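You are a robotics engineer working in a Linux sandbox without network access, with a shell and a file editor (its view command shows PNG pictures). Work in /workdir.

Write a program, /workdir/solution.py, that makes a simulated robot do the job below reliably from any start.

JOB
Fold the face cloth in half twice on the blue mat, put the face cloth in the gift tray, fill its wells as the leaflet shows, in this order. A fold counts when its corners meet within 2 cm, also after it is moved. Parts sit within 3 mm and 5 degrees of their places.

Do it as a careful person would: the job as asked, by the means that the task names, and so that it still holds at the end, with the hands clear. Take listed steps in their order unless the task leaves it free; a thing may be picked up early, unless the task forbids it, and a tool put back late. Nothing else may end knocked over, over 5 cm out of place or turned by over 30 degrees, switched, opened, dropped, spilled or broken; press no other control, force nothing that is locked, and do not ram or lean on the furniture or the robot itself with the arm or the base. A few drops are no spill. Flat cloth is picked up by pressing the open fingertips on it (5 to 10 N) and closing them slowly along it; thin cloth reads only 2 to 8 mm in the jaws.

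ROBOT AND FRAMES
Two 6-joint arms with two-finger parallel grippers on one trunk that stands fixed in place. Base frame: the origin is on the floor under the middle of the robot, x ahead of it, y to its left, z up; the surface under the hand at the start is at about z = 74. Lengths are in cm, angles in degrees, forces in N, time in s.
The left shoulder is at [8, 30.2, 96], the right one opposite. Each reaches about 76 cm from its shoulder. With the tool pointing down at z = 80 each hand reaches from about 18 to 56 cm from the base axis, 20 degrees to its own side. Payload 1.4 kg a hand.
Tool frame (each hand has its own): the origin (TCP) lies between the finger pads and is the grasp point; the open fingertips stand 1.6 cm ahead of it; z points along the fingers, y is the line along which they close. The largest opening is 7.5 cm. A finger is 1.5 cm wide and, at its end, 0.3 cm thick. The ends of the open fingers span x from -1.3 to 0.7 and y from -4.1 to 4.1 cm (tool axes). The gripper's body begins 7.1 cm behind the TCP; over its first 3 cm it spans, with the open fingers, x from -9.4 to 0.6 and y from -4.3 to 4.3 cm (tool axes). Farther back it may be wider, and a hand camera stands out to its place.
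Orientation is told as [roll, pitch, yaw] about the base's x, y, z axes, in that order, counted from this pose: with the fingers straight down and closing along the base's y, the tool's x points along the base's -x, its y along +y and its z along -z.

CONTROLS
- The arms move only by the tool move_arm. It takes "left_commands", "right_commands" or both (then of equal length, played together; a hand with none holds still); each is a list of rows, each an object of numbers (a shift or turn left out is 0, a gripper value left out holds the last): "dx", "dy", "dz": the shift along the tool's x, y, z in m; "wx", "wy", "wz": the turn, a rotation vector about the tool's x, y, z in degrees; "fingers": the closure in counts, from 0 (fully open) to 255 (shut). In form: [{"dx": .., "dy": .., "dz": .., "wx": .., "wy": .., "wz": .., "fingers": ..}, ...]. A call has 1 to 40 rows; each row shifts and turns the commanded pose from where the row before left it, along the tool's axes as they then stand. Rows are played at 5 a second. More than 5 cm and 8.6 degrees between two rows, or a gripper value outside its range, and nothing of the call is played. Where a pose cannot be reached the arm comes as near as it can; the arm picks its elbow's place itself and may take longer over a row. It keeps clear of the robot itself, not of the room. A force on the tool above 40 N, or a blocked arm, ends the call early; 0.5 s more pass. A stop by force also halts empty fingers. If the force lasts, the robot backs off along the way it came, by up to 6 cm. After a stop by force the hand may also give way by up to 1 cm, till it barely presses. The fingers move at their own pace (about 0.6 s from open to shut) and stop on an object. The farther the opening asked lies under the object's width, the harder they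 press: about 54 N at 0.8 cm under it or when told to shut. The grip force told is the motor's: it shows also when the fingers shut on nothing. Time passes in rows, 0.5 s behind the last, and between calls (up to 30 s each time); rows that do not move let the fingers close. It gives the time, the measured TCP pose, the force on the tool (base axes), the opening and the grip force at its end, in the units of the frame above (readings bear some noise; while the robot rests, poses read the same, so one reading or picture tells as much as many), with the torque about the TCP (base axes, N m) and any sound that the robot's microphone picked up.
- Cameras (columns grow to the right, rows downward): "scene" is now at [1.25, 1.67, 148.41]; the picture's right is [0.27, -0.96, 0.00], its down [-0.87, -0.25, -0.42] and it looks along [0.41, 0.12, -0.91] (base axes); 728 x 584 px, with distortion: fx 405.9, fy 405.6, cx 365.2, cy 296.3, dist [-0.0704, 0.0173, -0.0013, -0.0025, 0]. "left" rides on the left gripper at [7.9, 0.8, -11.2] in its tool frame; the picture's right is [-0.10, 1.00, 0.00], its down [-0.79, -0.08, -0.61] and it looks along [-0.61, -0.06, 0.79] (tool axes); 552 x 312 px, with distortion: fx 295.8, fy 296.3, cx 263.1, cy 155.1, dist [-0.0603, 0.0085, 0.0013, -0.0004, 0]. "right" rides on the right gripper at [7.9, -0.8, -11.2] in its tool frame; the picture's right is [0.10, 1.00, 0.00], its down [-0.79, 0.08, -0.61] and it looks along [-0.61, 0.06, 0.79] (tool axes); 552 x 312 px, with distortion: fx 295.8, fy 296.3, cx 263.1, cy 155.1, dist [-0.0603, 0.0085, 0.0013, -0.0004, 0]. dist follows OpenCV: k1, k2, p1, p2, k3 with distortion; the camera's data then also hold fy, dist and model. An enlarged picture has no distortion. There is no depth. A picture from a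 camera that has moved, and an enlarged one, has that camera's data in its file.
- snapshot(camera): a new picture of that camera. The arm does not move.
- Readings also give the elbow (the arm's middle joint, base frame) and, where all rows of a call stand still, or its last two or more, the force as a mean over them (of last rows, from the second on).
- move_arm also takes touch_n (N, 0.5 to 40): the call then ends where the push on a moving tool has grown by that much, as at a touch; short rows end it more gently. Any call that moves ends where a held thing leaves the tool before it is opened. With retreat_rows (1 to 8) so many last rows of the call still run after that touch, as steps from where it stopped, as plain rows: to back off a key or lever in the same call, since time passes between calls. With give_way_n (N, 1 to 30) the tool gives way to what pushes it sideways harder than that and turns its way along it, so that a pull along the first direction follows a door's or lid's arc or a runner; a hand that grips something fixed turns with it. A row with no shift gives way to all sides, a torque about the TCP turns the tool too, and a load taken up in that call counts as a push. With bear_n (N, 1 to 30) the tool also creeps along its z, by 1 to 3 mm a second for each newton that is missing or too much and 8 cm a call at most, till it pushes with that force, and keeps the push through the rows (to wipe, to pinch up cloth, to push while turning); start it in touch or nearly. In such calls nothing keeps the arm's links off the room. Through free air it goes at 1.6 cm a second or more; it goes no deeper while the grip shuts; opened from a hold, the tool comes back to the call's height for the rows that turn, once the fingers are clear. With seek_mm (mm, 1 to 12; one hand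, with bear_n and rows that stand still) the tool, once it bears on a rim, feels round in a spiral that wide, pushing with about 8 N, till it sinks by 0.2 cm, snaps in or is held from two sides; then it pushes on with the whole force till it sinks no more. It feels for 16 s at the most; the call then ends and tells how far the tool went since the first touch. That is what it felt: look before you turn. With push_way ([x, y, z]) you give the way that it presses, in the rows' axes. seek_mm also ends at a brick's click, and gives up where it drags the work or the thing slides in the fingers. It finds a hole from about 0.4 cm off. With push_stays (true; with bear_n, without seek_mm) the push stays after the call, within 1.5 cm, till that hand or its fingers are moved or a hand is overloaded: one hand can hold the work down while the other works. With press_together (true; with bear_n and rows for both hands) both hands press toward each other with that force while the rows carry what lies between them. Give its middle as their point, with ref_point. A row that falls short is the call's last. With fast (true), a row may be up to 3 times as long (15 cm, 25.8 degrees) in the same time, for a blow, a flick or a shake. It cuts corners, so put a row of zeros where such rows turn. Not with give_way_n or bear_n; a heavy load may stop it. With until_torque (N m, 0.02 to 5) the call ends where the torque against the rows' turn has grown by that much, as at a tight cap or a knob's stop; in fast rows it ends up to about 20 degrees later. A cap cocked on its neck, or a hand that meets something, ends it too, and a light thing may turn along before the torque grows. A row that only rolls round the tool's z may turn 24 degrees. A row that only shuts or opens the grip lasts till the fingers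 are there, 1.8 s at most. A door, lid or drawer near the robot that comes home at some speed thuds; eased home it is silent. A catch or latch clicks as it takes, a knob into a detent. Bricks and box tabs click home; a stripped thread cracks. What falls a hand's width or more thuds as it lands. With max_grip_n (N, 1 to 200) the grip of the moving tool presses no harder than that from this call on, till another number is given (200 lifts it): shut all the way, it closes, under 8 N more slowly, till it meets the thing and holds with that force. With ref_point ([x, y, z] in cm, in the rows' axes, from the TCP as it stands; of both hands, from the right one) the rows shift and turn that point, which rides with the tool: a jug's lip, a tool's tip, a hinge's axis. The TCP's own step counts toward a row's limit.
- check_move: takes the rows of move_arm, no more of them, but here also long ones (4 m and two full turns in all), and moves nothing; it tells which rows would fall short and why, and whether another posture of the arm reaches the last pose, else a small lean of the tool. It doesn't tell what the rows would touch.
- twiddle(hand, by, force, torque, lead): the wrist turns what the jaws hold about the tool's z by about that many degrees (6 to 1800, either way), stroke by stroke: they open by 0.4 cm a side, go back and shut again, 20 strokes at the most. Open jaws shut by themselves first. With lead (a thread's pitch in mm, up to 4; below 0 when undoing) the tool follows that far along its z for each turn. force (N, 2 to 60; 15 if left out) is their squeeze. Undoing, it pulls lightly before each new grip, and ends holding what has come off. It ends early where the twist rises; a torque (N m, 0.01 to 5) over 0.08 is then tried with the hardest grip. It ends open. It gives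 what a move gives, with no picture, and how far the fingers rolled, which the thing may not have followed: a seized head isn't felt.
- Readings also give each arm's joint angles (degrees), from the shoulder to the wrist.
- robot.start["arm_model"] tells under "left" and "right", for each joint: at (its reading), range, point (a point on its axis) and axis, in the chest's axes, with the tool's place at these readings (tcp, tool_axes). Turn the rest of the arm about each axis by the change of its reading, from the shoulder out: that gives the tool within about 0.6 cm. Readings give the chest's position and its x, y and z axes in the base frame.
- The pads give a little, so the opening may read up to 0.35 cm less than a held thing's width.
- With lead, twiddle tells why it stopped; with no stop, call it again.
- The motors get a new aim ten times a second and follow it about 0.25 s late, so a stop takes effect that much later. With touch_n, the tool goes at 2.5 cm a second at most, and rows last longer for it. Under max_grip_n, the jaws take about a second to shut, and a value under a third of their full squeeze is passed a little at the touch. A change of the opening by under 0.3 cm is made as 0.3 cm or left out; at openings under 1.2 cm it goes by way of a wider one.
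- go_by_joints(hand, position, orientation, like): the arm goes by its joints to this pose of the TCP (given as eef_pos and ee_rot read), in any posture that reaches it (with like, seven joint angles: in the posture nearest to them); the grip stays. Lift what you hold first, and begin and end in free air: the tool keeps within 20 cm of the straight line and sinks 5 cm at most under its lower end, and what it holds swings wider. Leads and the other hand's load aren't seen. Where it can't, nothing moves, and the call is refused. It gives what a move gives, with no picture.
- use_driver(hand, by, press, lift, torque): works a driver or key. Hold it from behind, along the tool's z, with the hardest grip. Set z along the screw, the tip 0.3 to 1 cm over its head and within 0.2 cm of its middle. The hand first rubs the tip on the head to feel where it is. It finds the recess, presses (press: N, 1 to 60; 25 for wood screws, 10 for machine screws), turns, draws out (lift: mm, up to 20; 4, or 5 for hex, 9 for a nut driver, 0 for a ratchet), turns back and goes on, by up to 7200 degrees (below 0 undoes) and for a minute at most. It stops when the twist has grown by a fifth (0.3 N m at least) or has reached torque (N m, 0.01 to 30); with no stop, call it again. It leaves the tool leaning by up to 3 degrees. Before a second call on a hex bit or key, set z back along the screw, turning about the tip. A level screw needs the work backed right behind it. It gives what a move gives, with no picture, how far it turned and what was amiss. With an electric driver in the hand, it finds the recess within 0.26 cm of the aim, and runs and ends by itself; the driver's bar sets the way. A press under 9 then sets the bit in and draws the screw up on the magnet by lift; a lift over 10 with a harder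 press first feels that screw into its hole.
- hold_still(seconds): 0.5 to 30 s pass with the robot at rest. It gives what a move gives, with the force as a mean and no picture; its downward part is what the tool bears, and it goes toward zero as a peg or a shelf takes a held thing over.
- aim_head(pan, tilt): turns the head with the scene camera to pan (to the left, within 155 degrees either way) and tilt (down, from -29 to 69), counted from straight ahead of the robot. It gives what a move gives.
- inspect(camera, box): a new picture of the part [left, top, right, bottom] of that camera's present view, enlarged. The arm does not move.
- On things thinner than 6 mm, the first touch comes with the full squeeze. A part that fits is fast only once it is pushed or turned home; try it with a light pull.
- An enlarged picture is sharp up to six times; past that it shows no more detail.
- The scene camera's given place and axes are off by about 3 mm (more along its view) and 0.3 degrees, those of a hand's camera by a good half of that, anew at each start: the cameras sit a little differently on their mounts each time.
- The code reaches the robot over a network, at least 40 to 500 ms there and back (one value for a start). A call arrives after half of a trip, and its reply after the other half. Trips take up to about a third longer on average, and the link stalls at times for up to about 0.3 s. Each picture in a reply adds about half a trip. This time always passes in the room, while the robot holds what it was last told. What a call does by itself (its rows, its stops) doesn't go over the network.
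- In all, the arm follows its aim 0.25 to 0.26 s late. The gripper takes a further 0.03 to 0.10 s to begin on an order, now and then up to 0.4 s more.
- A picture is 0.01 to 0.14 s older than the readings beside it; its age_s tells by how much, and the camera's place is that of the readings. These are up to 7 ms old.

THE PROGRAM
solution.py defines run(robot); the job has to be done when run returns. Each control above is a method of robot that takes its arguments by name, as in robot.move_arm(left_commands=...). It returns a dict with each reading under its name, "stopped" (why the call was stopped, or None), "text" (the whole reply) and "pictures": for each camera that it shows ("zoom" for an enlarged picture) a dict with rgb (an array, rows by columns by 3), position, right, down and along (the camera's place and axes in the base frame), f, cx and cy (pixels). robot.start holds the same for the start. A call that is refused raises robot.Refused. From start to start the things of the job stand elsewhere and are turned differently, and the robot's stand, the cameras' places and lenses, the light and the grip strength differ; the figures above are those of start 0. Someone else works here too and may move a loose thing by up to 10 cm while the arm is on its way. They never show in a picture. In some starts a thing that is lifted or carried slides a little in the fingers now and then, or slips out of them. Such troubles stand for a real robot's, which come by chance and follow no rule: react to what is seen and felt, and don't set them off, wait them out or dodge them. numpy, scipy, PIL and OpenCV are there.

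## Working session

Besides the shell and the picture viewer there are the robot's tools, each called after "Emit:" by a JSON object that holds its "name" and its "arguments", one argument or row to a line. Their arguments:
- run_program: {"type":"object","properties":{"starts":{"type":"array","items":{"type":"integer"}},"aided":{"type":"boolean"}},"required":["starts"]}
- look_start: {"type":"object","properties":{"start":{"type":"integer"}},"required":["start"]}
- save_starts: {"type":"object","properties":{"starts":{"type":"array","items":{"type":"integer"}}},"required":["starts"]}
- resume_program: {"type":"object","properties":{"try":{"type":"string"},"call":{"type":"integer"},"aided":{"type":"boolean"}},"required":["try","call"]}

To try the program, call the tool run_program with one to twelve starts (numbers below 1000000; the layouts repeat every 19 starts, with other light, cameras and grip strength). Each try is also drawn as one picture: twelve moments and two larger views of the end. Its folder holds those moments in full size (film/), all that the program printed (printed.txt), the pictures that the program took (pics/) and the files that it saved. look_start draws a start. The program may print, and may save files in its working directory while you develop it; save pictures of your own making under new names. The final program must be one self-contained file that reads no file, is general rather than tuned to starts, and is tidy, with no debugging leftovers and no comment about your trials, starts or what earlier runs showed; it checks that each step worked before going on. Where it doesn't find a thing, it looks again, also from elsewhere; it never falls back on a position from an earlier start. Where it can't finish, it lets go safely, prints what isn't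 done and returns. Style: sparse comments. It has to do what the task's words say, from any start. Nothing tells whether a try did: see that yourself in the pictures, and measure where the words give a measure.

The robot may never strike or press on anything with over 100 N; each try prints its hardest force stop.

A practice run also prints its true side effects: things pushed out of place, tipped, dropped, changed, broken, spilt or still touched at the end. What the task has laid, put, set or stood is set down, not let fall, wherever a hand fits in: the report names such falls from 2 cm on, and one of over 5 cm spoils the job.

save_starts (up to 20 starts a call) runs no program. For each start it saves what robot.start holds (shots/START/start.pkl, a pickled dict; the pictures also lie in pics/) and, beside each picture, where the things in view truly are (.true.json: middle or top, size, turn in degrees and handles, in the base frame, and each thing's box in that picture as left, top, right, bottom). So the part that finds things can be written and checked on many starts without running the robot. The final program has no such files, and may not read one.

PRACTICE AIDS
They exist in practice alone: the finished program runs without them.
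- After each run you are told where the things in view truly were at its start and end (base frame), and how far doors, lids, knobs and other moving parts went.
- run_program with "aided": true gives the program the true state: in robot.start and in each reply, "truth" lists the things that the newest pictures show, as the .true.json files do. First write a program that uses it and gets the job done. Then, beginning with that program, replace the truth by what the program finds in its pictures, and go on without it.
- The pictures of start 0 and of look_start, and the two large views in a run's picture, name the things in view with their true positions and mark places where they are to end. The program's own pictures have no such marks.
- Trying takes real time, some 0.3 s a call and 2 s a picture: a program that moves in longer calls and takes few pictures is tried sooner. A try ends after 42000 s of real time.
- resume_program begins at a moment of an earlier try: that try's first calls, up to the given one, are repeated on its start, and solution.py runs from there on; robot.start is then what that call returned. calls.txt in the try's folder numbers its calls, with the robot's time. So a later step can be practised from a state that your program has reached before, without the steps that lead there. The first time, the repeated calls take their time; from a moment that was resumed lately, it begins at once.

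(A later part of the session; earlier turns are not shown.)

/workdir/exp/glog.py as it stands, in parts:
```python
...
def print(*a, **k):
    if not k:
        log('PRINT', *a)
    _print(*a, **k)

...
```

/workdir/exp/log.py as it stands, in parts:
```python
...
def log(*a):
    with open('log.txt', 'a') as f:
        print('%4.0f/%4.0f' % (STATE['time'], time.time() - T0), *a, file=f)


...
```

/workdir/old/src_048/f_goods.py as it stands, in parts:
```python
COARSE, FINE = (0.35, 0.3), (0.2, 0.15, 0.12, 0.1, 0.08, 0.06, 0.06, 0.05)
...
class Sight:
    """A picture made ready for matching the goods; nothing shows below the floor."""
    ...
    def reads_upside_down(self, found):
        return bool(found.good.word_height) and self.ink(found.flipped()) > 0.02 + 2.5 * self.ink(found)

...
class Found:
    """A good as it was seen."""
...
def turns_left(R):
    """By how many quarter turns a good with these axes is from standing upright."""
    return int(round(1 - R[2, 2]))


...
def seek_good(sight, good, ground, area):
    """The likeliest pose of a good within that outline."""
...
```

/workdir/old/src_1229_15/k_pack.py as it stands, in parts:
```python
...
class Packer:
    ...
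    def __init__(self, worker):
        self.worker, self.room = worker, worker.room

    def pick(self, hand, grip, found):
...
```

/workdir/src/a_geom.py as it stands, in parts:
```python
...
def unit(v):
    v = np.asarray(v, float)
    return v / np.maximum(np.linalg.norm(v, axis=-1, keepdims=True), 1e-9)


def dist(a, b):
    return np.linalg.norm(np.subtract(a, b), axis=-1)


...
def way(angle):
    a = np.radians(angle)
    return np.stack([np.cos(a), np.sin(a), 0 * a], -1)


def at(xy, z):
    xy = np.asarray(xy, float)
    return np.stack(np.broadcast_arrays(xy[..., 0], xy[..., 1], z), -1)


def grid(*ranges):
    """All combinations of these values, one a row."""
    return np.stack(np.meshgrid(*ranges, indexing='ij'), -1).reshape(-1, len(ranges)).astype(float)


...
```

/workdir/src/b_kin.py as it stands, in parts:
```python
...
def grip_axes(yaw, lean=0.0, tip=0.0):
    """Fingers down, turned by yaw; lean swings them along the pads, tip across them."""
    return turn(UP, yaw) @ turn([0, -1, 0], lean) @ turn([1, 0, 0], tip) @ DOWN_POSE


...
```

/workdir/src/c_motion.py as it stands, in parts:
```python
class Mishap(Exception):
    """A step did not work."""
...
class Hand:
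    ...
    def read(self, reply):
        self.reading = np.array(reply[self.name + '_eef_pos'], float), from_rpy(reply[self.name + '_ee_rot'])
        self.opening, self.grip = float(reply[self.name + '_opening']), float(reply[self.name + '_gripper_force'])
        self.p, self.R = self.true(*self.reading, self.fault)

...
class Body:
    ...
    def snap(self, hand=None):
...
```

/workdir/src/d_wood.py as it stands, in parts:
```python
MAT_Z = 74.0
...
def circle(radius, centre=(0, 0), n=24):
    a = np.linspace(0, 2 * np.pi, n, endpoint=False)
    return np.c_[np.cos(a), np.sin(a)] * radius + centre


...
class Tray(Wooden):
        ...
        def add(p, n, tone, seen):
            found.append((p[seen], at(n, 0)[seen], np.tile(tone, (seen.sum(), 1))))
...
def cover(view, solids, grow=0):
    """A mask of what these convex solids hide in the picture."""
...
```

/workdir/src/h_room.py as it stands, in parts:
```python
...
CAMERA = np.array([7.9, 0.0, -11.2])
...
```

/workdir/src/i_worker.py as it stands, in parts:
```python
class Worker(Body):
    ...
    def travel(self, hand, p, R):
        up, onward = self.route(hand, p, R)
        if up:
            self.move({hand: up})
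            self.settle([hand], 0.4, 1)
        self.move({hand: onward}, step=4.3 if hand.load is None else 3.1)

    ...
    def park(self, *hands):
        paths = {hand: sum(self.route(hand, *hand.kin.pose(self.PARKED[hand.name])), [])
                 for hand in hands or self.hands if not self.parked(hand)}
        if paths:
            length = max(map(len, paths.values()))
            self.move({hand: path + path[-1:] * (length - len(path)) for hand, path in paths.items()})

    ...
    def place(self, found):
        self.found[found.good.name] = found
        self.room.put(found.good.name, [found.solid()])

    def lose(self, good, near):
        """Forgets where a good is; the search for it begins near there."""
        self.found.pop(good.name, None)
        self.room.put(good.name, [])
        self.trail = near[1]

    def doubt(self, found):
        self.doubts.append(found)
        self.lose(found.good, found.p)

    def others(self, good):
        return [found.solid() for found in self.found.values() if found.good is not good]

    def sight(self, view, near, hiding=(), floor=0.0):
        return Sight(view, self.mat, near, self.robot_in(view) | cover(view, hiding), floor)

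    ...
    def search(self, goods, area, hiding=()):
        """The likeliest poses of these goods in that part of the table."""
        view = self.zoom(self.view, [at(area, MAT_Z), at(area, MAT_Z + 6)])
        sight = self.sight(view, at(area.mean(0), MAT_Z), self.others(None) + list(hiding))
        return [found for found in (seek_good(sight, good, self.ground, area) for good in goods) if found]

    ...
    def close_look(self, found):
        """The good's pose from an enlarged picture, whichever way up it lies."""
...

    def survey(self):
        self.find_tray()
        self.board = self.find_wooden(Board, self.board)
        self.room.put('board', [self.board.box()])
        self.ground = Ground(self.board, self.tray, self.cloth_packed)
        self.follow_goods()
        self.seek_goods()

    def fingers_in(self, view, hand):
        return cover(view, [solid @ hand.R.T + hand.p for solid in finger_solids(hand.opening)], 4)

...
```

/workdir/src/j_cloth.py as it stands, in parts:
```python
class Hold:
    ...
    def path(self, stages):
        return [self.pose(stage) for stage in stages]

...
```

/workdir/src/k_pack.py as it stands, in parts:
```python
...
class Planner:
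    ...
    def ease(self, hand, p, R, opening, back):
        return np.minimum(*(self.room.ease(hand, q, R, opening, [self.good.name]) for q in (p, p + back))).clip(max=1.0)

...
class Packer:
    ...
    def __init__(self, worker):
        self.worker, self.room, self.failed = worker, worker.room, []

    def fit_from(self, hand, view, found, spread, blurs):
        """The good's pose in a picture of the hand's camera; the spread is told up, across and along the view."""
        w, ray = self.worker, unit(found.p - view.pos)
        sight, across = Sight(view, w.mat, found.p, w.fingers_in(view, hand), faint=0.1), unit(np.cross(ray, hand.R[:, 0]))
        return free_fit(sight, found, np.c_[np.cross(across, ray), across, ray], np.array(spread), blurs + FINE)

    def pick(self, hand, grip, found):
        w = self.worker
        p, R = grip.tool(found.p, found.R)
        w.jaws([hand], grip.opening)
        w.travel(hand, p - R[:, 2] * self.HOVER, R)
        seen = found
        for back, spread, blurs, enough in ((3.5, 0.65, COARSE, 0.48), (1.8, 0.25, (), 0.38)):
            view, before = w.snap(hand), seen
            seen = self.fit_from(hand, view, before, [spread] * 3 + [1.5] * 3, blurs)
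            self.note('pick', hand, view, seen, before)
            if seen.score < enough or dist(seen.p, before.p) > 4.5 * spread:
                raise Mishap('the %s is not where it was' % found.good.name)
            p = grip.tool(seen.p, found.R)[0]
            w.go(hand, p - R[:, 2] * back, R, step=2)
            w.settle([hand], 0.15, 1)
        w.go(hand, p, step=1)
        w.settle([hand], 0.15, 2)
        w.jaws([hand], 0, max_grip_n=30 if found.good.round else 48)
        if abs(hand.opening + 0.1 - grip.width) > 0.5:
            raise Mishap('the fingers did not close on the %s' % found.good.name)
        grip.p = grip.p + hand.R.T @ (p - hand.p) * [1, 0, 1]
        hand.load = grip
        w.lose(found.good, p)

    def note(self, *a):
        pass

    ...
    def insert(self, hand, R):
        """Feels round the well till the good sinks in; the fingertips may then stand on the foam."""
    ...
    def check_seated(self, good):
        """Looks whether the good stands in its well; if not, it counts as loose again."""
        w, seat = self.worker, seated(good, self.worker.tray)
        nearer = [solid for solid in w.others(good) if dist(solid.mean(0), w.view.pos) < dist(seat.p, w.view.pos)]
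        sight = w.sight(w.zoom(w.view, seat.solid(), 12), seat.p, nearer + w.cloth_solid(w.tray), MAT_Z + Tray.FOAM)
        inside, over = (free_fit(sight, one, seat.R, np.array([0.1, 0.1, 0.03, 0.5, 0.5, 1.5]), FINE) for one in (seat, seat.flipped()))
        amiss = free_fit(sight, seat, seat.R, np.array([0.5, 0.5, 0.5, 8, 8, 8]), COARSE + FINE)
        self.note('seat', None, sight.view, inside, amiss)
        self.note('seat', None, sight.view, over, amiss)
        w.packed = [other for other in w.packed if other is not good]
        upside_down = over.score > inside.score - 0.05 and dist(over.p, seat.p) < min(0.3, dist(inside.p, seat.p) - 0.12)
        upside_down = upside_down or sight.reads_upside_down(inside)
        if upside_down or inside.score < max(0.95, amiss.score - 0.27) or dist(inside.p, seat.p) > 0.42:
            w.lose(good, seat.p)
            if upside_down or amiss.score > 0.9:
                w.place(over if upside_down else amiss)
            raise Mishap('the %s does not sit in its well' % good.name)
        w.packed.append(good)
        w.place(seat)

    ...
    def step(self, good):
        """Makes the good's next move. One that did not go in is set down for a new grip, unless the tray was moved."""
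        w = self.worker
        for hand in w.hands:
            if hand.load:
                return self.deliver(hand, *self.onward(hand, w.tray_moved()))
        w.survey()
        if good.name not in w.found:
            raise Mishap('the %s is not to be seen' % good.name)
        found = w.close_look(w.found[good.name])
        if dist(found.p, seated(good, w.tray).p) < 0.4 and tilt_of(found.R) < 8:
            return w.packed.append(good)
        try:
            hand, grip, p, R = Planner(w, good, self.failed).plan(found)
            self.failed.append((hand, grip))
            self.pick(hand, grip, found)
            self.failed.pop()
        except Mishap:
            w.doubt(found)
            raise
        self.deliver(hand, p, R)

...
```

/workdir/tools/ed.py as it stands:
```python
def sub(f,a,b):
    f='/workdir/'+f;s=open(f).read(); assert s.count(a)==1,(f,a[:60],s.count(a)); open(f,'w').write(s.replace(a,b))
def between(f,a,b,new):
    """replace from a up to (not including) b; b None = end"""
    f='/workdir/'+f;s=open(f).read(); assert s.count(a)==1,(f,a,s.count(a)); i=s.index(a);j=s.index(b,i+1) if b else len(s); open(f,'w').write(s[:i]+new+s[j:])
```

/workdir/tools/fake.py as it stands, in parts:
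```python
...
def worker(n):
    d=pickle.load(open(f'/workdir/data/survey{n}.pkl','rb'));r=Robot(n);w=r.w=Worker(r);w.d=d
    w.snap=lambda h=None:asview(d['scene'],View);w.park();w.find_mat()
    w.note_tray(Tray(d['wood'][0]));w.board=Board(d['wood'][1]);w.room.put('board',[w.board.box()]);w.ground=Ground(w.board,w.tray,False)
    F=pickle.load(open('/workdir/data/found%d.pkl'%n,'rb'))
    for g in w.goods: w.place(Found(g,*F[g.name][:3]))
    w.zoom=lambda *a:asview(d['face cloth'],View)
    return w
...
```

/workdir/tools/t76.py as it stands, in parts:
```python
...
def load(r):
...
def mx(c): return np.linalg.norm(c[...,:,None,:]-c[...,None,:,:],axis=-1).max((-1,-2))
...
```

```bash
cd /workdir && cat > tools/t150.py <<'EOF'
"""bottom corner minus mean of the others (in, side, z) through the transfer"""
import sys,re,glob,numpy as np
sys.path.insert(0,'/workdir/tools')
from t76 import load,mx
C=lambda l:np.array(eval(re.search(r'\[\[[-\d.,\[\]]+\]\]',l)[0]))
P=lambda l:np.array(re.search(r' [lr]\[([-\d. ]+)\] e',l)[1].split(),float)
out=[]
for r in sorted(sum((glob.glob('/workdir/data/r%s*'%n) for n in sys.argv[1:]),[])):
    L=open(r+'/log.txt').read().split('\n')
    try: o,m,t,side,x=load(r)
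    except Exception: continue
    i=[k for k,l in enumerate(L) if '== fold_twice' in l][0];j=[k for k,l in enumerate(L) if '== to_tray' in l][0]
    b=np.argmin(C(L[i])[:,2]);rest=[k for k in range(4) if k!=b]
    ks=[k for k in range(i,j) if 'max_grip_n bear_n' in L[k] and re.search(r' (10|11)r',L[k])]
    ov=[k for k in range(i,j) if '## over' in L[k]]
    if not ks or not ov: continue
    import pickle
    ahead=list(pickle.load(open(r+'/state.pkl','rb')).values())[0][1]
    a0,a1=ahead+45*side,float(L[ov[-1]].split()[-1])
    def rel(k,a):
        c=C(L[k]);d=c[b]-c[rest].mean(0);a=np.radians(a)
        return np.array([d[0]*np.cos(a)+d[1]*np.sin(a),-d[0]*np.sin(a)+d[1]*np.cos(a),d[2]])
    rows=[k for k in range(ks[-1],j) if ' e[' in L[k]]
    air=[k for k in rows if P(L[k])[2]>88]
    diag=[k for k in rows if k<ov[-1]][-1];spread=[k for k in rows if ' 8r bear_n' in L[k]]
    if not spread or not air: continue
    spread=spread[-1]
    base=rel(i,a0)*[1,1,0]
    f=lambda v,n=3:' '.join('%4.1f'%u for u in (v-base)[:n])
    os=[float(re.search(r' o(\d\.\d+)',L[k])[1]) for k in (rows[1],air[-1])]
    fin=rel(j,a1)-base
    out.append((np.hypot(*fin[:2]),'%s n%d o%.2f %.2f t%4d | pre %s | pinch %s | air %s | diag %s z%.1f | low %s | end %s | %.1f'%(r[-7:],len(ks),*os,(a1-a0+180)%360-180,f(rel(ks[-1]-1,a0),2),f(rel(ks[-1],a0)),f(rel(air[-1],a1)),f(rel(diag,a1)),C(L[diag])[b,2],f(rel(spread-1,a1)),f(rel(j,a1),2),mx(t))))
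for v,s in sorted(out): print(s)
EOF
python3 tools/t150.py 045 046 047 048 049
```

```text
049_498 n2 o1.56 3.98 t   1 | pre  0.1 -0.0 | pinch -0.3 -0.0 -1.1 | air  0.0 -0.0 -1.1 | diag -0.3  0.0 -1.3 z77.9 | low -0.2 -0.1 -1.2 | end  0.0 -0.0 | 0.8
049_493 n1 o1.39 4.00 t -90 | pre -0.1 -0.1 | pinch -0.2 -2.0 -2.6 | air  0.0 -0.0 -1.3 | diag -0.7 -1.0 -3.4 z76.4 | low -0.7 -1.0 -3.4 | end  0.0 -0.0 | 1.3
046_440 n2 o1.46 4.01 t -13 | pre -0.3  0.3 | pinch -0.4  1.2 -1.3 | air -0.0 -0.0 -1.3 | diag -0.5  0.9 -2.5 z76.9 | low -0.5  1.0 -2.5 | end -0.0 -0.0 | 2.0
045_422 n1 o1.41 4.00 t   2 | pre -0.0 -0.0 | pinch -0.7  0.4 -2.8 | air -0.0 -0.0 -1.3 | diag -0.4  0.5 -2.8 z76.4 | low -0.6  0.5 -2.4 | end -0.0 -0.0 | 1.0
046_445 n1 o1.38 3.96 t   3 | pre -0.1 -0.1 | pinch -0.7  0.5 -2.7 | air -0.0  0.0 -1.2 | diag -0.2  0.4 -3.0 z75.6 | low -0.5 -0.1 -2.5 | end -0.0  0.0 | 1.4
048_471 n1 o1.41 3.95 t  -2 | pre  0.0  0.0 | pinch -0.7 -0.7 -2.1 | air  0.0  0.1 -1.1 | diag -0.5 -0.9 -2.6 z77.0 | low -0.5 -0.8 -2.2 | end  0.0  0.1 | 1.3
047_463 n1 o1.35 4.00 t   2 | pre  0.0  0.0 | pinch -0.5 -1.4 -2.6 | air -0.1  0.1 -1.2 | diag -0.5 -1.2 -2.8 z76.3 | low -0.6 -1.1 -2.7 | end -0.1  0.1 | 1.5
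045_419 n1 o1.43 4.00 t   5 | pre -0.1 -0.1 | pinch -0.4 -1.2 -2.8 | air -0.1 -0.1 -1.2 | diag -0.3 -0.8 -3.1 z76.6 | low -0.3 -1.3 -3.1 | end -0.1 -0.1 | 1.9
047_462 n1 o1.29 3.99 t -10 | pre -0.1 -0.2 | pinch -0.6 -1.1 -2.8 | air -0.1  0.1 -1.2 | diag -0.6 -0.5 -3.2 z76.0 | low -0.7 -0.2 -2.7 | end -0.1  0.1 | 1.3
045_424 n1 o1.30 4.00 t -10 | pre  0.0 -0.0 | pinch -0.9 -1.2 -2.3 | air -0.2  0.1 -1.2 | diag -0.8 -1.1 -2.6 z77.3 | low -0.8 -1.1 -2.6 | end -0.2  0.1 | 1.2
045_426 n1 o1.34 3.98 t   3 | pre  0.0 -0.3 | pinch -0.3 -0.6 -2.8 | air  0.2 -0.2 -1.2 | diag -0.4 -0.8 -2.7 z77.1 | low -0.4 -0.7 -2.8 | end  0.2 -0.2 | 1.3
047_452 n2 o1.35 4.00 t  -3 | pre  0.0 -0.4 | pinch -0.5 -0.9 -1.4 | air  0.1 -0.2 -1.0 | diag -0.4 -0.1 -4.1 z75.2 | low -0.7 -0.1 -3.1 | end  0.1 -0.2 | 1.6
045_429 n1 o1.46 3.97 t  89 | pre -0.2 -0.1 | pinch -0.4 -1.8 -2.9 | air -0.1  0.3 -1.0 | diag -0.2 -2.0 -3.6 z75.9 | low -0.4 -1.9 -3.0 | end -0.1  0.3 | 2.1
049_497 n1 o1.35 3.98 t -13 | pre  0.0 -0.1 | pinch -0.8 -1.2 -2.4 | air -0.2 -0.2 -1.1 | diag -0.7 -1.1 -2.7 z77.4 | low -0.8 -1.0 -2.7 | end -0.2 -0.2 | 1.0
045_436 n1 o1.35 3.98 t -89 | pre  0.0  0.1 | pinch -0.2 -1.0 -2.6 | air -0.1 -0.3 -1.1 | diag  0.0 -0.7 -3.4 z75.6 | low  0.6 -1.9 -1.7 | end -0.1 -0.3 | 1.0
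047_460 n1 o1.41 3.99 t   3 | pre -0.0  0.0 | pinch -0.4  0.5 -1.7 | air  0.3  0.2 -1.1 | diag -0.5  0.5 -2.4 z77.6 | low -0.5  0.7 -2.1 | end  0.3  0.2 | 1.8
049_494 n2 o1.40 4.00 t   6 | pre -0.0 -0.4 | pinch -0.7 -0.3 -2.3 | air -0.2 -0.3 -2.0 | diag -0.6 -0.3 -3.0 z76.7 | low -0.6 -0.4 -2.7 | end -0.2 -0.3 | 1.3
048_474 n2 o1.53 3.98 t -89 | pre -0.0 -0.5 | pinch -0.5  0.0 -1.4 | air -0.1  0.3 -1.0 | diag -0.6  0.0 -2.1 z77.8 | low -0.6 -0.1 -2.1 | end -0.1  0.3 | 1.3
048_469 n1 o1.32 4.00 t  94 | pre -0.0 -0.2 | pinch -0.9 -1.6 -3.3 | air -0.1  0.4 -1.2 | diag -0.4 -1.8 -4.8 z75.2 | low -0.7 -1.4 -3.6 | end -0.1  0.4 | 1.4
049_490 n2 o1.43 4.00 t  -1 | pre -0.0 -0.6 | pinch -0.4 -1.8 -1.6 | air -0.2 -0.3 -1.1 | diag -0.5 -1.7 -1.7 z78.1 | low -0.4 -1.8 -1.7 | end -0.2 -0.3 | 1.3
046_447 n1 o1.32 3.99 t -20 | pre -0.1 -0.0 | pinch -0.7  1.4 -2.3 | air  0.3  0.3 -1.0 | diag -0.0  0.6 -3.5 z75.6 | low -0.1  1.7 -2.5 | end  0.3  0.3 | 1.9
049_495 n1 o1.44 3.96 t   5 | pre -0.0 -0.0 | pinch -0.4 -1.9 -2.3 | air -0.2 -0.4 -1.2 | diag -0.4 -1.8 -2.6 z76.6 | low -0.3 -2.1 -2.4 | end -0.2 -0.4 | 1.3
045_418 n1 o1.37 3.97 t   4 | pre  0.0 -0.1 | pinch -0.7 -0.4 -2.5 | air -0.3 -0.3 -1.1 | diag -0.5 -0.6 -2.6 z76.6 | low -0.5 -0.5 -1.8 | end -0.3 -0.3 | 1.1
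047_459 n1 o1.43 3.98 t   0 | pre  0.1 -0.0 | pinch -0.7  0.2 -2.7 | air  0.2  0.4 -1.2 | diag -0.2 -0.9 -4.1 z75.2 | low -0.5 -0.3 -3.0 | end  0.2  0.4 | 1.8
046_442 n2 o1.33 4.00 t  -4 | pre -0.3 -0.2 | pinch -0.8  0.5 -2.1 | air -0.1 -0.4 -2.0 | diag -0.7  0.4 -2.6 z77.2 | low -0.7  0.4 -2.6 | end -0.1 -0.4 | 1.0
047_450 n2 o1.26 3.98 t   0 | pre -0.1 -0.0 | pinch -0.2 -0.1 -1.1 | air -0.0  0.5 -1.1 | diag -0.2 -0.1 -1.6 z77.8 | low -0.3 -0.2 -1.5 | end -0.0  0.5 | 1.1
048_473 n2 o1.38 3.97 t  78 | pre -0.2 -0.2 | pinch -0.6 -1.1 -2.9 | air  0.5  0.2 -1.4 | diag  0.5 -0.8 -5.1 z74.8 | low -0.3 -0.9 -3.2 | end  0.5  0.2 | 1.4
045_421 n1 o1.32 3.99 t -12 | pre -0.0  0.0 | pinch -0.8 -0.3 -2.4 | air -0.1 -0.5 -1.1 | diag -0.4  0.0 -2.6 z77.0 | low -0.4  0.2 -2.4 | end -0.1 -0.5 | 1.0
045_435 n1 o1.30 4.00 t  77 | pre -0.1 -0.0 | pinch -0.9  0.1 -2.5 | air -0.1  0.5 -0.7 | diag -0.0  0.8 -4.8 z74.8 | low  0.1  2.1 -2.7 | end -0.1  0.5 | 1.6
049_489 n1 o1.44 4.00 t   0 | pre -0.1 -0.0 | pinch -0.8 -1.3 -2.6 | air -0.2 -0.5 -1.2 | diag -0.6 -1.3 -3.5 z75.9 | low -0.9 -1.4 -2.7 | end -0.2 -0.5 | 1.2
047_453 n2 o1.43 3.95 t   3 | pre  0.1 -0.0 | pinch -0.7 -0.3 -2.6 | air  0.2 -0.5 -1.5 | diag -0.5 -0.1 -2.4 z77.1 | low -0.6 -0.2 -2.4 | end  0.2 -0.5 | 1.1
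048_472 n2 o1.43 4.00 t   0 | pre -0.1 -0.4 | pinch -0.4 -0.6 -1.3 | air -0.1 -0.6 -1.2 | diag -0.3 -0.6 -1.3 z77.9 | low -0.4 -0.6 -1.3 | end -0.1 -0.6 | 1.6
048_486 n2 o1.33 3.97 t  91 | pre -0.2 -0.4 | pinch -0.4 -1.4 -1.5 | air -0.5  0.4 -2.0 | diag -0.9 -1.4 -2.0 z77.7 | low -0.8 -1.6 -2.2 | end -0.5  0.4 | 1.6
048_475 n1 o1.40 3.98 t   3 | pre -0.0 -0.1 | pinch -0.6 -2.0 -2.6 | air -0.1 -0.6 -1.2 | diag -0.5 -1.8 -3.1 z77.3 | low -0.5 -1.7 -3.0 | end -0.1 -0.6 | 1.2
048_476 n1 o1.34 3.96 t  96 | pre  0.0 -0.2 | pinch -0.6 -0.8 -2.3 | air  0.2 -0.6 -1.4 | diag  0.0 -2.9 -3.6 z76.2 | low  0.1 -2.6 -2.5 | end  0.2 -0.6 | 1.6
046_438 n1 o1.29 4.02 t   6 | pre -0.0  0.1 | pinch -0.7  0.1 -2.9 | air  0.3  0.6 -1.1 | diag  0.2  1.2 -4.5 z74.8 | low -0.1  1.5 -3.0 | end  0.3  0.6 | 1.6
047_449 n1 o1.29 3.99 t  -1 | pre  0.0  0.0 | pinch -0.3 -1.0 -2.1 | air  0.3 -0.7 -1.3 | diag -0.3 -1.3 -2.3 z77.5 | low -0.2 -1.8 -2.4 | end  0.3 -0.7 | 2.0
049_491 n2 o1.41 4.00 t   2 | pre -0.1 -0.7 | pinch -0.6 -0.8 -1.9 | air -0.1 -0.8 -1.2 | diag -0.5 -0.9 -1.8 z78.1 | low -0.5 -0.9 -1.8 | end -0.1 -0.8 | 1.4
047_454 n2 o1.44 3.95 t  77 | pre -0.3  0.4 | pinch -0.8 -0.4 -2.6 | air -0.5  0.6 -1.2 | diag -0.3 -1.2 -3.9 z75.5 | low -0.4 -1.0 -2.8 | end -0.5  0.6 | 1.7
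046_439 n1 o1.43 3.97 t  83 | pre -0.1  0.0 | pinch -0.8  0.8 -2.1 | air -0.3  0.9 -1.1 | diag -0.7  1.1 -3.1 z76.9 | low -0.6  1.2 -3.1 | end -0.3  0.9 | 1.8
048_470 n2 o1.46 3.96 t  90 | pre -0.3 -0.3 | pinch -0.5 -1.3 -2.0 | air  0.4 -0.8 -1.9 | diag -0.6 -0.8 -2.4 z78.1 | low -0.6 -1.0 -2.6 | end  0.4 -0.8 | 2.0
046_446 n2 o1.41 3.96 t-113 | pre -0.2  0.2 | pinch -0.8  0.2 -1.7 | air  0.2  0.9 -1.2 | diag -0.6  0.4 -4.1 z75.4 | low -0.8  0.6 -3.4 | end  0.2  0.9 | 1.7
045_432 n1 o1.37 4.00 t   2 | pre -0.1 -0.2 | pinch -0.5 -1.5 -2.2 | air -0.1 -0.9 -1.4 | diag  0.6 -3.9 -2.6 z75.9 | low  0.5 -3.5 -2.0 | end -0.1 -0.9 | 1.6
048_468 n1 o1.38 3.98 t  -2 | pre -0.1  0.1 | pinch -0.6 -0.4 -2.5 | air  0.4 -0.9 -2.2 | diag -0.3 -0.8 -3.5 z76.5 | low -0.4 -1.2 -2.4 | end  0.4 -0.9 | 1.8
045_434 n1 o1.30 3.98 t  93 | pre -0.1 -0.0 | pinch -0.5 -0.5 -2.7 | air  1.0 -0.7 -2.1 | diag -0.2 -0.4 -4.0 z75.6 | low -0.0 -1.6 -3.1 | end  1.0 -0.7 | 2.1
046_437 n1 o1.25 3.98 t  93 | pre -0.1 -0.1 | pinch -0.8  0.3 -3.1 | air  1.2 -0.5 -1.9 | diag  1.3  0.9 -4.0 z74.8 | low  1.2  0.6 -3.5 | end  1.2 -0.5 | 2.2
049_487 n3 o1.36 4.00 t  -3 | pre -1.1  0.5 | pinch -1.1 -2.0 -3.1 | air -1.3 -0.3 -1.6 | diag -1.1 -2.1 -3.5 z78.8 | low -1.2 -1.5 -3.1 | end -1.3 -0.3 | 2.6
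046_444 n1 o1.26 3.98 t   2 | pre -0.0 -0.2 | pinch -0.7  0.5 -2.6 | air  1.0  1.9 -0.8 | diag  0.2  0.4 -3.6 z74.8 | low  0.8  1.2 -2.6 | end  1.0  1.9 | 2.9
049_496 n2 o1.42 3.96 t   2 | pre  0.3  0.3 | pinch -0.4 -1.1 -3.1 | air  1.6 -1.5 -1.9 | diag  0.7 -2.6 -4.6 z75.4 | low  1.0 -2.6 -3.1 | end  1.6 -1.5 | 2.6
047_455 n2 o1.33 4.00 t -91 | pre -0.1  0.2 | pinch -0.7  0.3 -2.1 | air  0.6 -2.2 -2.6 | diag -0.1  0.1 -4.2 z74.8 | low  0.2 -0.9 -3.1 | end  0.6 -2.2 | 2.9
049_488 n2 o1.37 4.00 t -86 | pre -0.2  0.5 | pinch -0.6 -0.2 -2.5 | air  1.8 -1.4 -1.1 | diag  0.1  0.2 -4.4 z75.0 | low  0.2 -0.9 -3.3 | end  1.8 -1.4 | 2.5
047_451 n1 o1.40 3.99 t   1 | pre  0.1 -0.0 | pinch -0.6 -1.6 -2.5 | air  1.2 -2.0 -1.4 | diag -0.5 -1.6 -3.2 z76.3 | low -0.5 -2.1 -2.9 | end  1.2 -2.0 | 2.4
048_478 n2 o1.36 3.99 t -10 | pre -0.2 -0.3 | pinch -0.5 -2.8 -3.1 | air  0.6 -2.6 -3.1 | diag -0.3 -2.3 -4.4 z76.1 | low -0.2 -2.6 -4.2 | end  0.6 -2.6 | 2.0
049_492 n2 o1.36 3.95 t  79 | pre -0.1  0.5 | pinch -0.8  0.8 -2.0 | air  2.7  2.7 -2.8 | diag  1.7  2.5 -4.7 z74.8 | low  2.3  2.5 -3.3 | end  2.7  2.7 | 4.6
046_441 n1 o1.23 3.98 t   5 | pre -0.1 -0.0 | pinch -0.8  0.6 -2.4 | air  2.4 -4.1 -2.0 | diag  1.1 -1.6 -4.7 z74.8 | low  1.9 -1.7 -3.2 | end  2.4 -4.1 | 5.5
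046_443 n1 o1.28 4.00 t  -8 | pre -0.1 -0.1 | pinch -0.7 -1.4 -2.6 | air  1.2 -4.8 -0.7 | diag  0.7 -2.2 -4.0 z74.8 | low  1.1 -3.1 -2.7 | end  1.2 -4.8 | 5.4
047_467 n1 o1.29 3.99 t  86 | pre  0.0 -0.0 | pinch -0.6 -0.6 -2.8 | air  3.6  4.9 -0.5 | diag  3.3  2.3 -4.1 z74.9 | low  3.3  2.5 -2.8 | end  3.6  4.9 | 6.5
045_431 n2 o1.20 3.98 t   3 | pre -0.1 -0.6 | pinch -0.4 -1.0 -2.3 | air  8.9  0.5 -0.4 | diag  8.7  0.9 -3.8 z74.7 | low  8.7  1.0 -2.3 | end  8.9  0.5 | 9.6
046_448 n1 o1.26 4.00 t  86 | pre -0.1  0.1 | pinch -0.9  0.5 -2.6 | air 12.0  4.5 -0.8 | diag 11.9  3.6 -3.7 z74.8 | low 11.8  3.9 -2.1 | end 12.0  4.5 | 13.6
```

```bash
cd /workdir; ls exp | tr '\n' ' '; grep -h "depth, opening, press" old/src_04*/j_cloth.py; head -3 runs/049_start492/calls.txt | cut -c1-200
```

```text
_r.py cloth.py common.py e1.py e10.py e11.py e12.py e13.py e14.py e15.py e2.py e20.py e21.py e22.py e3.py e4.py e5.py e6.py e7.py e8.py e9.py full.py glog.py log.py more.py r1.py r2.py r3.py survey.py     depth, opening, press, least = 5.7, 7.5, 9, 1.1
    depth, opening, press = 5.7, 7.5, 9
    depth, opening, press = 4.8, 7.5, 9
1 5.2 s move_arm
2 6.6 s aim_head
3 6.8 s snapshot
```

```bash
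cd /workdir && cp -r src old/src_049
python3 - <<'EOF'
import sys
sys.path.insert(0,'tools')
from ed import *
f='src/k_pack.py'
sub(f,"self.worker, self.room, self.failed = worker, worker.room, []","self.worker, self.room = worker, worker.room\n        self.failed, self.tumbled, self.turned_back = [], set(), []")
sub(f,"""        for back, spread, blurs, enough in ((3.5, 0.65, COARSE, 0.48), (1.8, 0.25, (), 0.38)):
            view, before = w.snap(hand), seen
            seen = self.fit_from(hand, view, before, [spread] * 3 + [1.5] * 3, blurs)
            self.note('pick', hand, view, seen, before)
            if seen.score < enough or dist(seen.p, before.p) > 4.5 * spread:
                raise Mishap('the %s is not where it was' % found.good.name)
""","""        for back, spread, blurs, enough in ((3.5, 0.65, COARSE, 0.48), (1.8, 0.25, (), 0.38)):
            view, before = w.snap(hand), seen
            seen = self.fit_from(hand, view, before, [spread] * 3 + [1.5] * 3, blurs)
            if blurs and seen.score < 0.7:
                starts = [Found(found.good, before.p + 2.2 * way(yaw), before.R) for yaw in range(0, 360, 60)]
                fits = [self.fit_from(hand, view, start, [spread] * 3 + [1.5] * 3, blurs) for start in starts]
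                seen = max([seen] + [fit for fit in fits if fit.score > 0.8], key=lambda fit: fit.score)
            self.note('pick', hand, view, seen, before)
            if seen.score < enough or dist(seen.p, before.p) > spread * (7 if seen.score > 0.8 else 4.5):
                raise Mishap('the %s is not where it was' % found.good.name)
""")
sub(f,"""        upside_down = upside_down or sight.reads_upside_down(inside)
""","""        upside_down = upside_down and good in self.tumbled or sight.reads_upside_down(inside)
        upside_down = upside_down and self.turned_back.count(good) < 2
        self.turned_back += [good] * int(upside_down)
""")
sub(f,"""                if hand.load:
                    w.lose(hand.load.good, hand.p)
""","""                if hand.load:
                    self.tumbled.add(hand.load.good)
                    w.lose(hand.load.good, hand.p)
""")
sub(f,"""        if good.name not in w.found:
            raise Mishap('the %s is not to be seen' % good.name)
        found = w.close_look(w.found[good.name])
        if dist""","""        found = w.locate(good)
        if turns_left(found.R):
            self.tumbled.add(good)
        if dist""")
f='src/i_worker.py'
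sub(f,"""    def survey(self):""",'''    def peek(self, good, spot):
        """Searches round this spot with the camera of a hand; gives the good's likeliest pose, or None."""
        x = grid(np.arange(-180, 180, 20), (0, 15, 30, -15), (0, -20, 20), (27, 31))
        R = grip_axes(*x[:, :3].T)
        gaze = R @ unit([-0.55, 0, 0.84])
        p = spot - gaze * x[:, 3:] - R @ CAMERA
        cost = 6 * gaze[:, 2] - unit(gaze[:, :2]) @ unit(self.view.pos[:2] - spot[:2]) + abs(x[:, 2]) / 60 + x[:, 3] / 8
        costs = np.array([np.where((p[:, 2] > MAT_Z + 11) & (self.room.ease(hand, p, R, 7.5) > 1.9), cost, np.inf) for hand in self.hands])
        side, best = np.unravel_index(costs.argmin(), costs.shape)
        if np.isfinite(costs.min()):
            hand = self.hands[side]
            self.travel(hand, p[best], R[best])
            view = self.snap(hand)
            hidden = self.fingers_in(view, hand) | cover(view, self.others(good))
            self.park(hand)
            return seek_good(Sight(view, self.mat, spot, hidden), good, self.ground, circle(11, spot[:2]))

    def locate(self, good):
        """The good's pose; where the head sees no clear match, the hands look behind the other loose things."""
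        found = self.close_look(self.found[good.name]) if good.name in self.found else None
        if found is None or found.score < 0.9 and any(doubt.good is good for doubt in self.doubts):
            loose = [other.p for other in self.found.values() if other.good is not good and other.good not in self.packed]
            spots = [at(p + 5 * unit(at(p - self.view.pos, 0)), MAT_Z + 2) for p in sorted(loose, key=lambda p: -p[2])]
            for spot in spots + [at((20, y), MAT_Z + 2) for y in (40, 20)]:
                seen = self.peek(good, spot)
                if seen and seen.score > 0.9:
                    self.place(seen)
                    return seen
        if found is None:
            raise Mishap('the %s is not to be seen' % good.name)
        return found

    def survey(self):''')
EOF
sed -n '/^class Sight/,/^def climb/p' src/f_goods.py; ls data/r049_489 data/r049_492 | tr '\n' ' '; grep -n "def at\|def unit\|def circle\|def cover\|def grid" -A4 src/a_geom.py | head -60
```

```text
class Sight:
    """A picture made ready for matching the goods; nothing shows below the floor."""

    def __init__(self, view, mat, near, hidden=None, floor=0.0, faint=0.035, sharpest=22.0):
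        scale = view.f[0] / dist(view.pos, near)
        self.view = view.scaled(min(1.0, sharpest / scale))
        self.scale = min(scale, sharpest)
        self.open = np.ones((self.view.h, self.view.w), np.float32)
        if hidden is not None:
            self.open -= cv2.resize(hidden, (self.view.w, self.view.h), interpolation=cv2.INTER_NEAREST)
        self.open[[0, -1]] = self.open[:, [0, -1]] = 0
        self.floor = floor
        self.maps = colour_shares(self.view, mat)
        light = cv2.GaussianBlur(np.log(self.view.rgb.astype(np.float32) + 25), (0, 0), 0.9)
        gy, gx = np.gradient(light, axis=(0, 1))
        power = (gx * gx + gy * gy).sum(-1) + faint ** 2
        self.maps['slant'] = np.dstack([(gx * gx - gy * gy).sum(-1) / power, 2 * (gx * gy).sum(-1) / power])
        grey = self.maps['grey'] = light.mean(-1)
        spots = self.soften(grey, 0.1) - self.soften(grey, 0.35)
        dots = self.soften(grey, 0.14) - self.soften(grey, 0.3)
        dots /= np.maximum(ndi.maximum_filter(dots, 1 + 2 * int(0.25 * self.scale)), 0.06)
        self.maps['tips'] = (dots * abs(dots)).clip(-0.5) * np.minimum(1, self.get('white cream wood', 0) + 0.6)
        self.maps['bristles'] = np.clip(self.soften(np.minimum(abs(spots), 0.15), 0.4) / 0.1, 0, 1) ** 2

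    def soften(self, image, blur):
        return cv2.GaussianBlur(image, (0, 0), max(0.3, blur * self.scale))

    def get(self, names, blur):
        if (names, blur) not in self.maps:
            image = sum(self.maps[n] for n in names.split())
            if names == 'tips':
                image = ndi.maximum_filter(image, 1 + 2 * int(2.2 * blur * self.scale))
            image = self.soften(image, blur)
            self.maps[names, blur] = image * np.hypot(1, 0.75 * blur * self.scale) if names == 'slant' else np.minimum(image, 1)
        return self.maps[names, blur]

    def ink(self, found):
        """How strongly print shows where the good's word should be."""
        facing = unit(self.view.pos - found.p) @ found.R[:, 1]
        word = grid(np.arange(-1.1, 1.1, 0.05), [np.sign(facing) * found.good.size[1] / 2], [found.good.word_height])
        px = self.view.project(word @ found.R.T + found.p)
        return sample(self.maps['grey'], px).std() * (abs(facing) > 0.2) * sample(self.open, px).min()

    def reads_upside_down(self, found):
        return bool(found.good.word_height) and self.ink(found.flipped()) > 0.02 + 2.5 * self.ink(found)

    def score(self, good, places, axes, blur):
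        """How well the edges and the colours agree, for each of these poses."""
        axes, places = np.asarray(axes, np.float32), np.asarray(places, np.float32)[:, None]
        eye = (self.view.pos.astype(np.float32) - places) @ axes
        back = axes.swapaxes(1, 2)
        a, b = (((eye - good.points) * n).sum(-1) > 0 for n in (good.one, good.other))
        points, spots = good.points @ back + places, good.spots @ back + places
        px = self.view.project(points)
        t = self.view.project(points + 0.1 * good.tangents @ back) - px
        weight = np.where(good.smooth, a ^ b, a | b) * sample(self.open, px) * (points[..., 2] > self.floor)
        slant = sample(self.get('slant', blur), px)
        agree = -(slant[..., 0] * (t[..., 0] ** 2 - t[..., 1] ** 2) + slant[..., 1] * 2 * t[..., 0] * t[..., 1])
        agree = np.tanh(1.5 * agree / ((t * t).sum(-1) + 0.1))
        edges = (agree * weight).sum(1) / (weight.sum(1) + 3)
        px = self.view.project(spots)
        facing = np.clip(((eye - good.spots) * good.normals).sum(-1) / np.linalg.norm(eye, axis=-1), 0, 0.5)
        facing, total, count = facing * sample(self.open, px) * (spots[..., 2] > self.floor), 0, 0
        for paint, which in good.paints.items():
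            seen = facing[:, which].sum(1) + 1.5
            share, shown = (sample(self.get(paint, blur / 2), px[:, which]) * facing[:, which]).sum(1) / seen, 1 - 1.5 / seen
            total, count = total + share, count + shown
            if paint == 'tips':
                edges += 0.8 * (share - 0.5 * shown)
        return edges + 0.6 * (total + 0.05) / (count + 0.2)


def climb(score, x, spread, blurs, count=160):
data/r049_489: g001_pick.pkl g002_pick.pkl g003_feel.pkl g004_pick.pkl g005_pick.pkl g006_feel.pkl g008_feel.pkl g010_seat.pkl g011_seat.pkl g012_pick.pkl g013_pick.pkl g014_pick.pkl g015_pick.pkl g016_pick.pkl g017_pick.pkl g018_pick.pkl g019_pick.pkl g020_pick.pkl log.txt state.pkl  data/r049_492: g001_pick.pkl g002_pick.pkl g003_feel.pkl g005_feel.pkl g007_seat.pkl g008_seat.pkl g009_pick.pkl g010_pick.pkl g011_pick.pkl g012_pick.pkl g013_pick.pkl g014_pick.pkl g015_pick.pkl g016_pick.pkl g017_pick.pkl g018_pick.pkl g019_pick.pkl g020_pick.pkl log.txt state.pkl 15:def unit(v):
16-    v = np.asarray(v, float)
17-    return v / np.maximum(np.linalg.norm(v, axis=-1, keepdims=True), 1e-9)
18-
19-
--
41:def at(xy, z):
42-    xy = np.asarray(xy, float)
43-    return np.stack(np.broadcast_arrays(xy[..., 0], xy[..., 1], z), -1)
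44-
45-
46:def grid(*ranges):
47-    """All combinations of these values, one a row."""
48-    return np.stack(np.meshgrid(*ranges, indexing='ij'), -1).reshape(-1, len(ranges)).astype(float)
49-
50-
```

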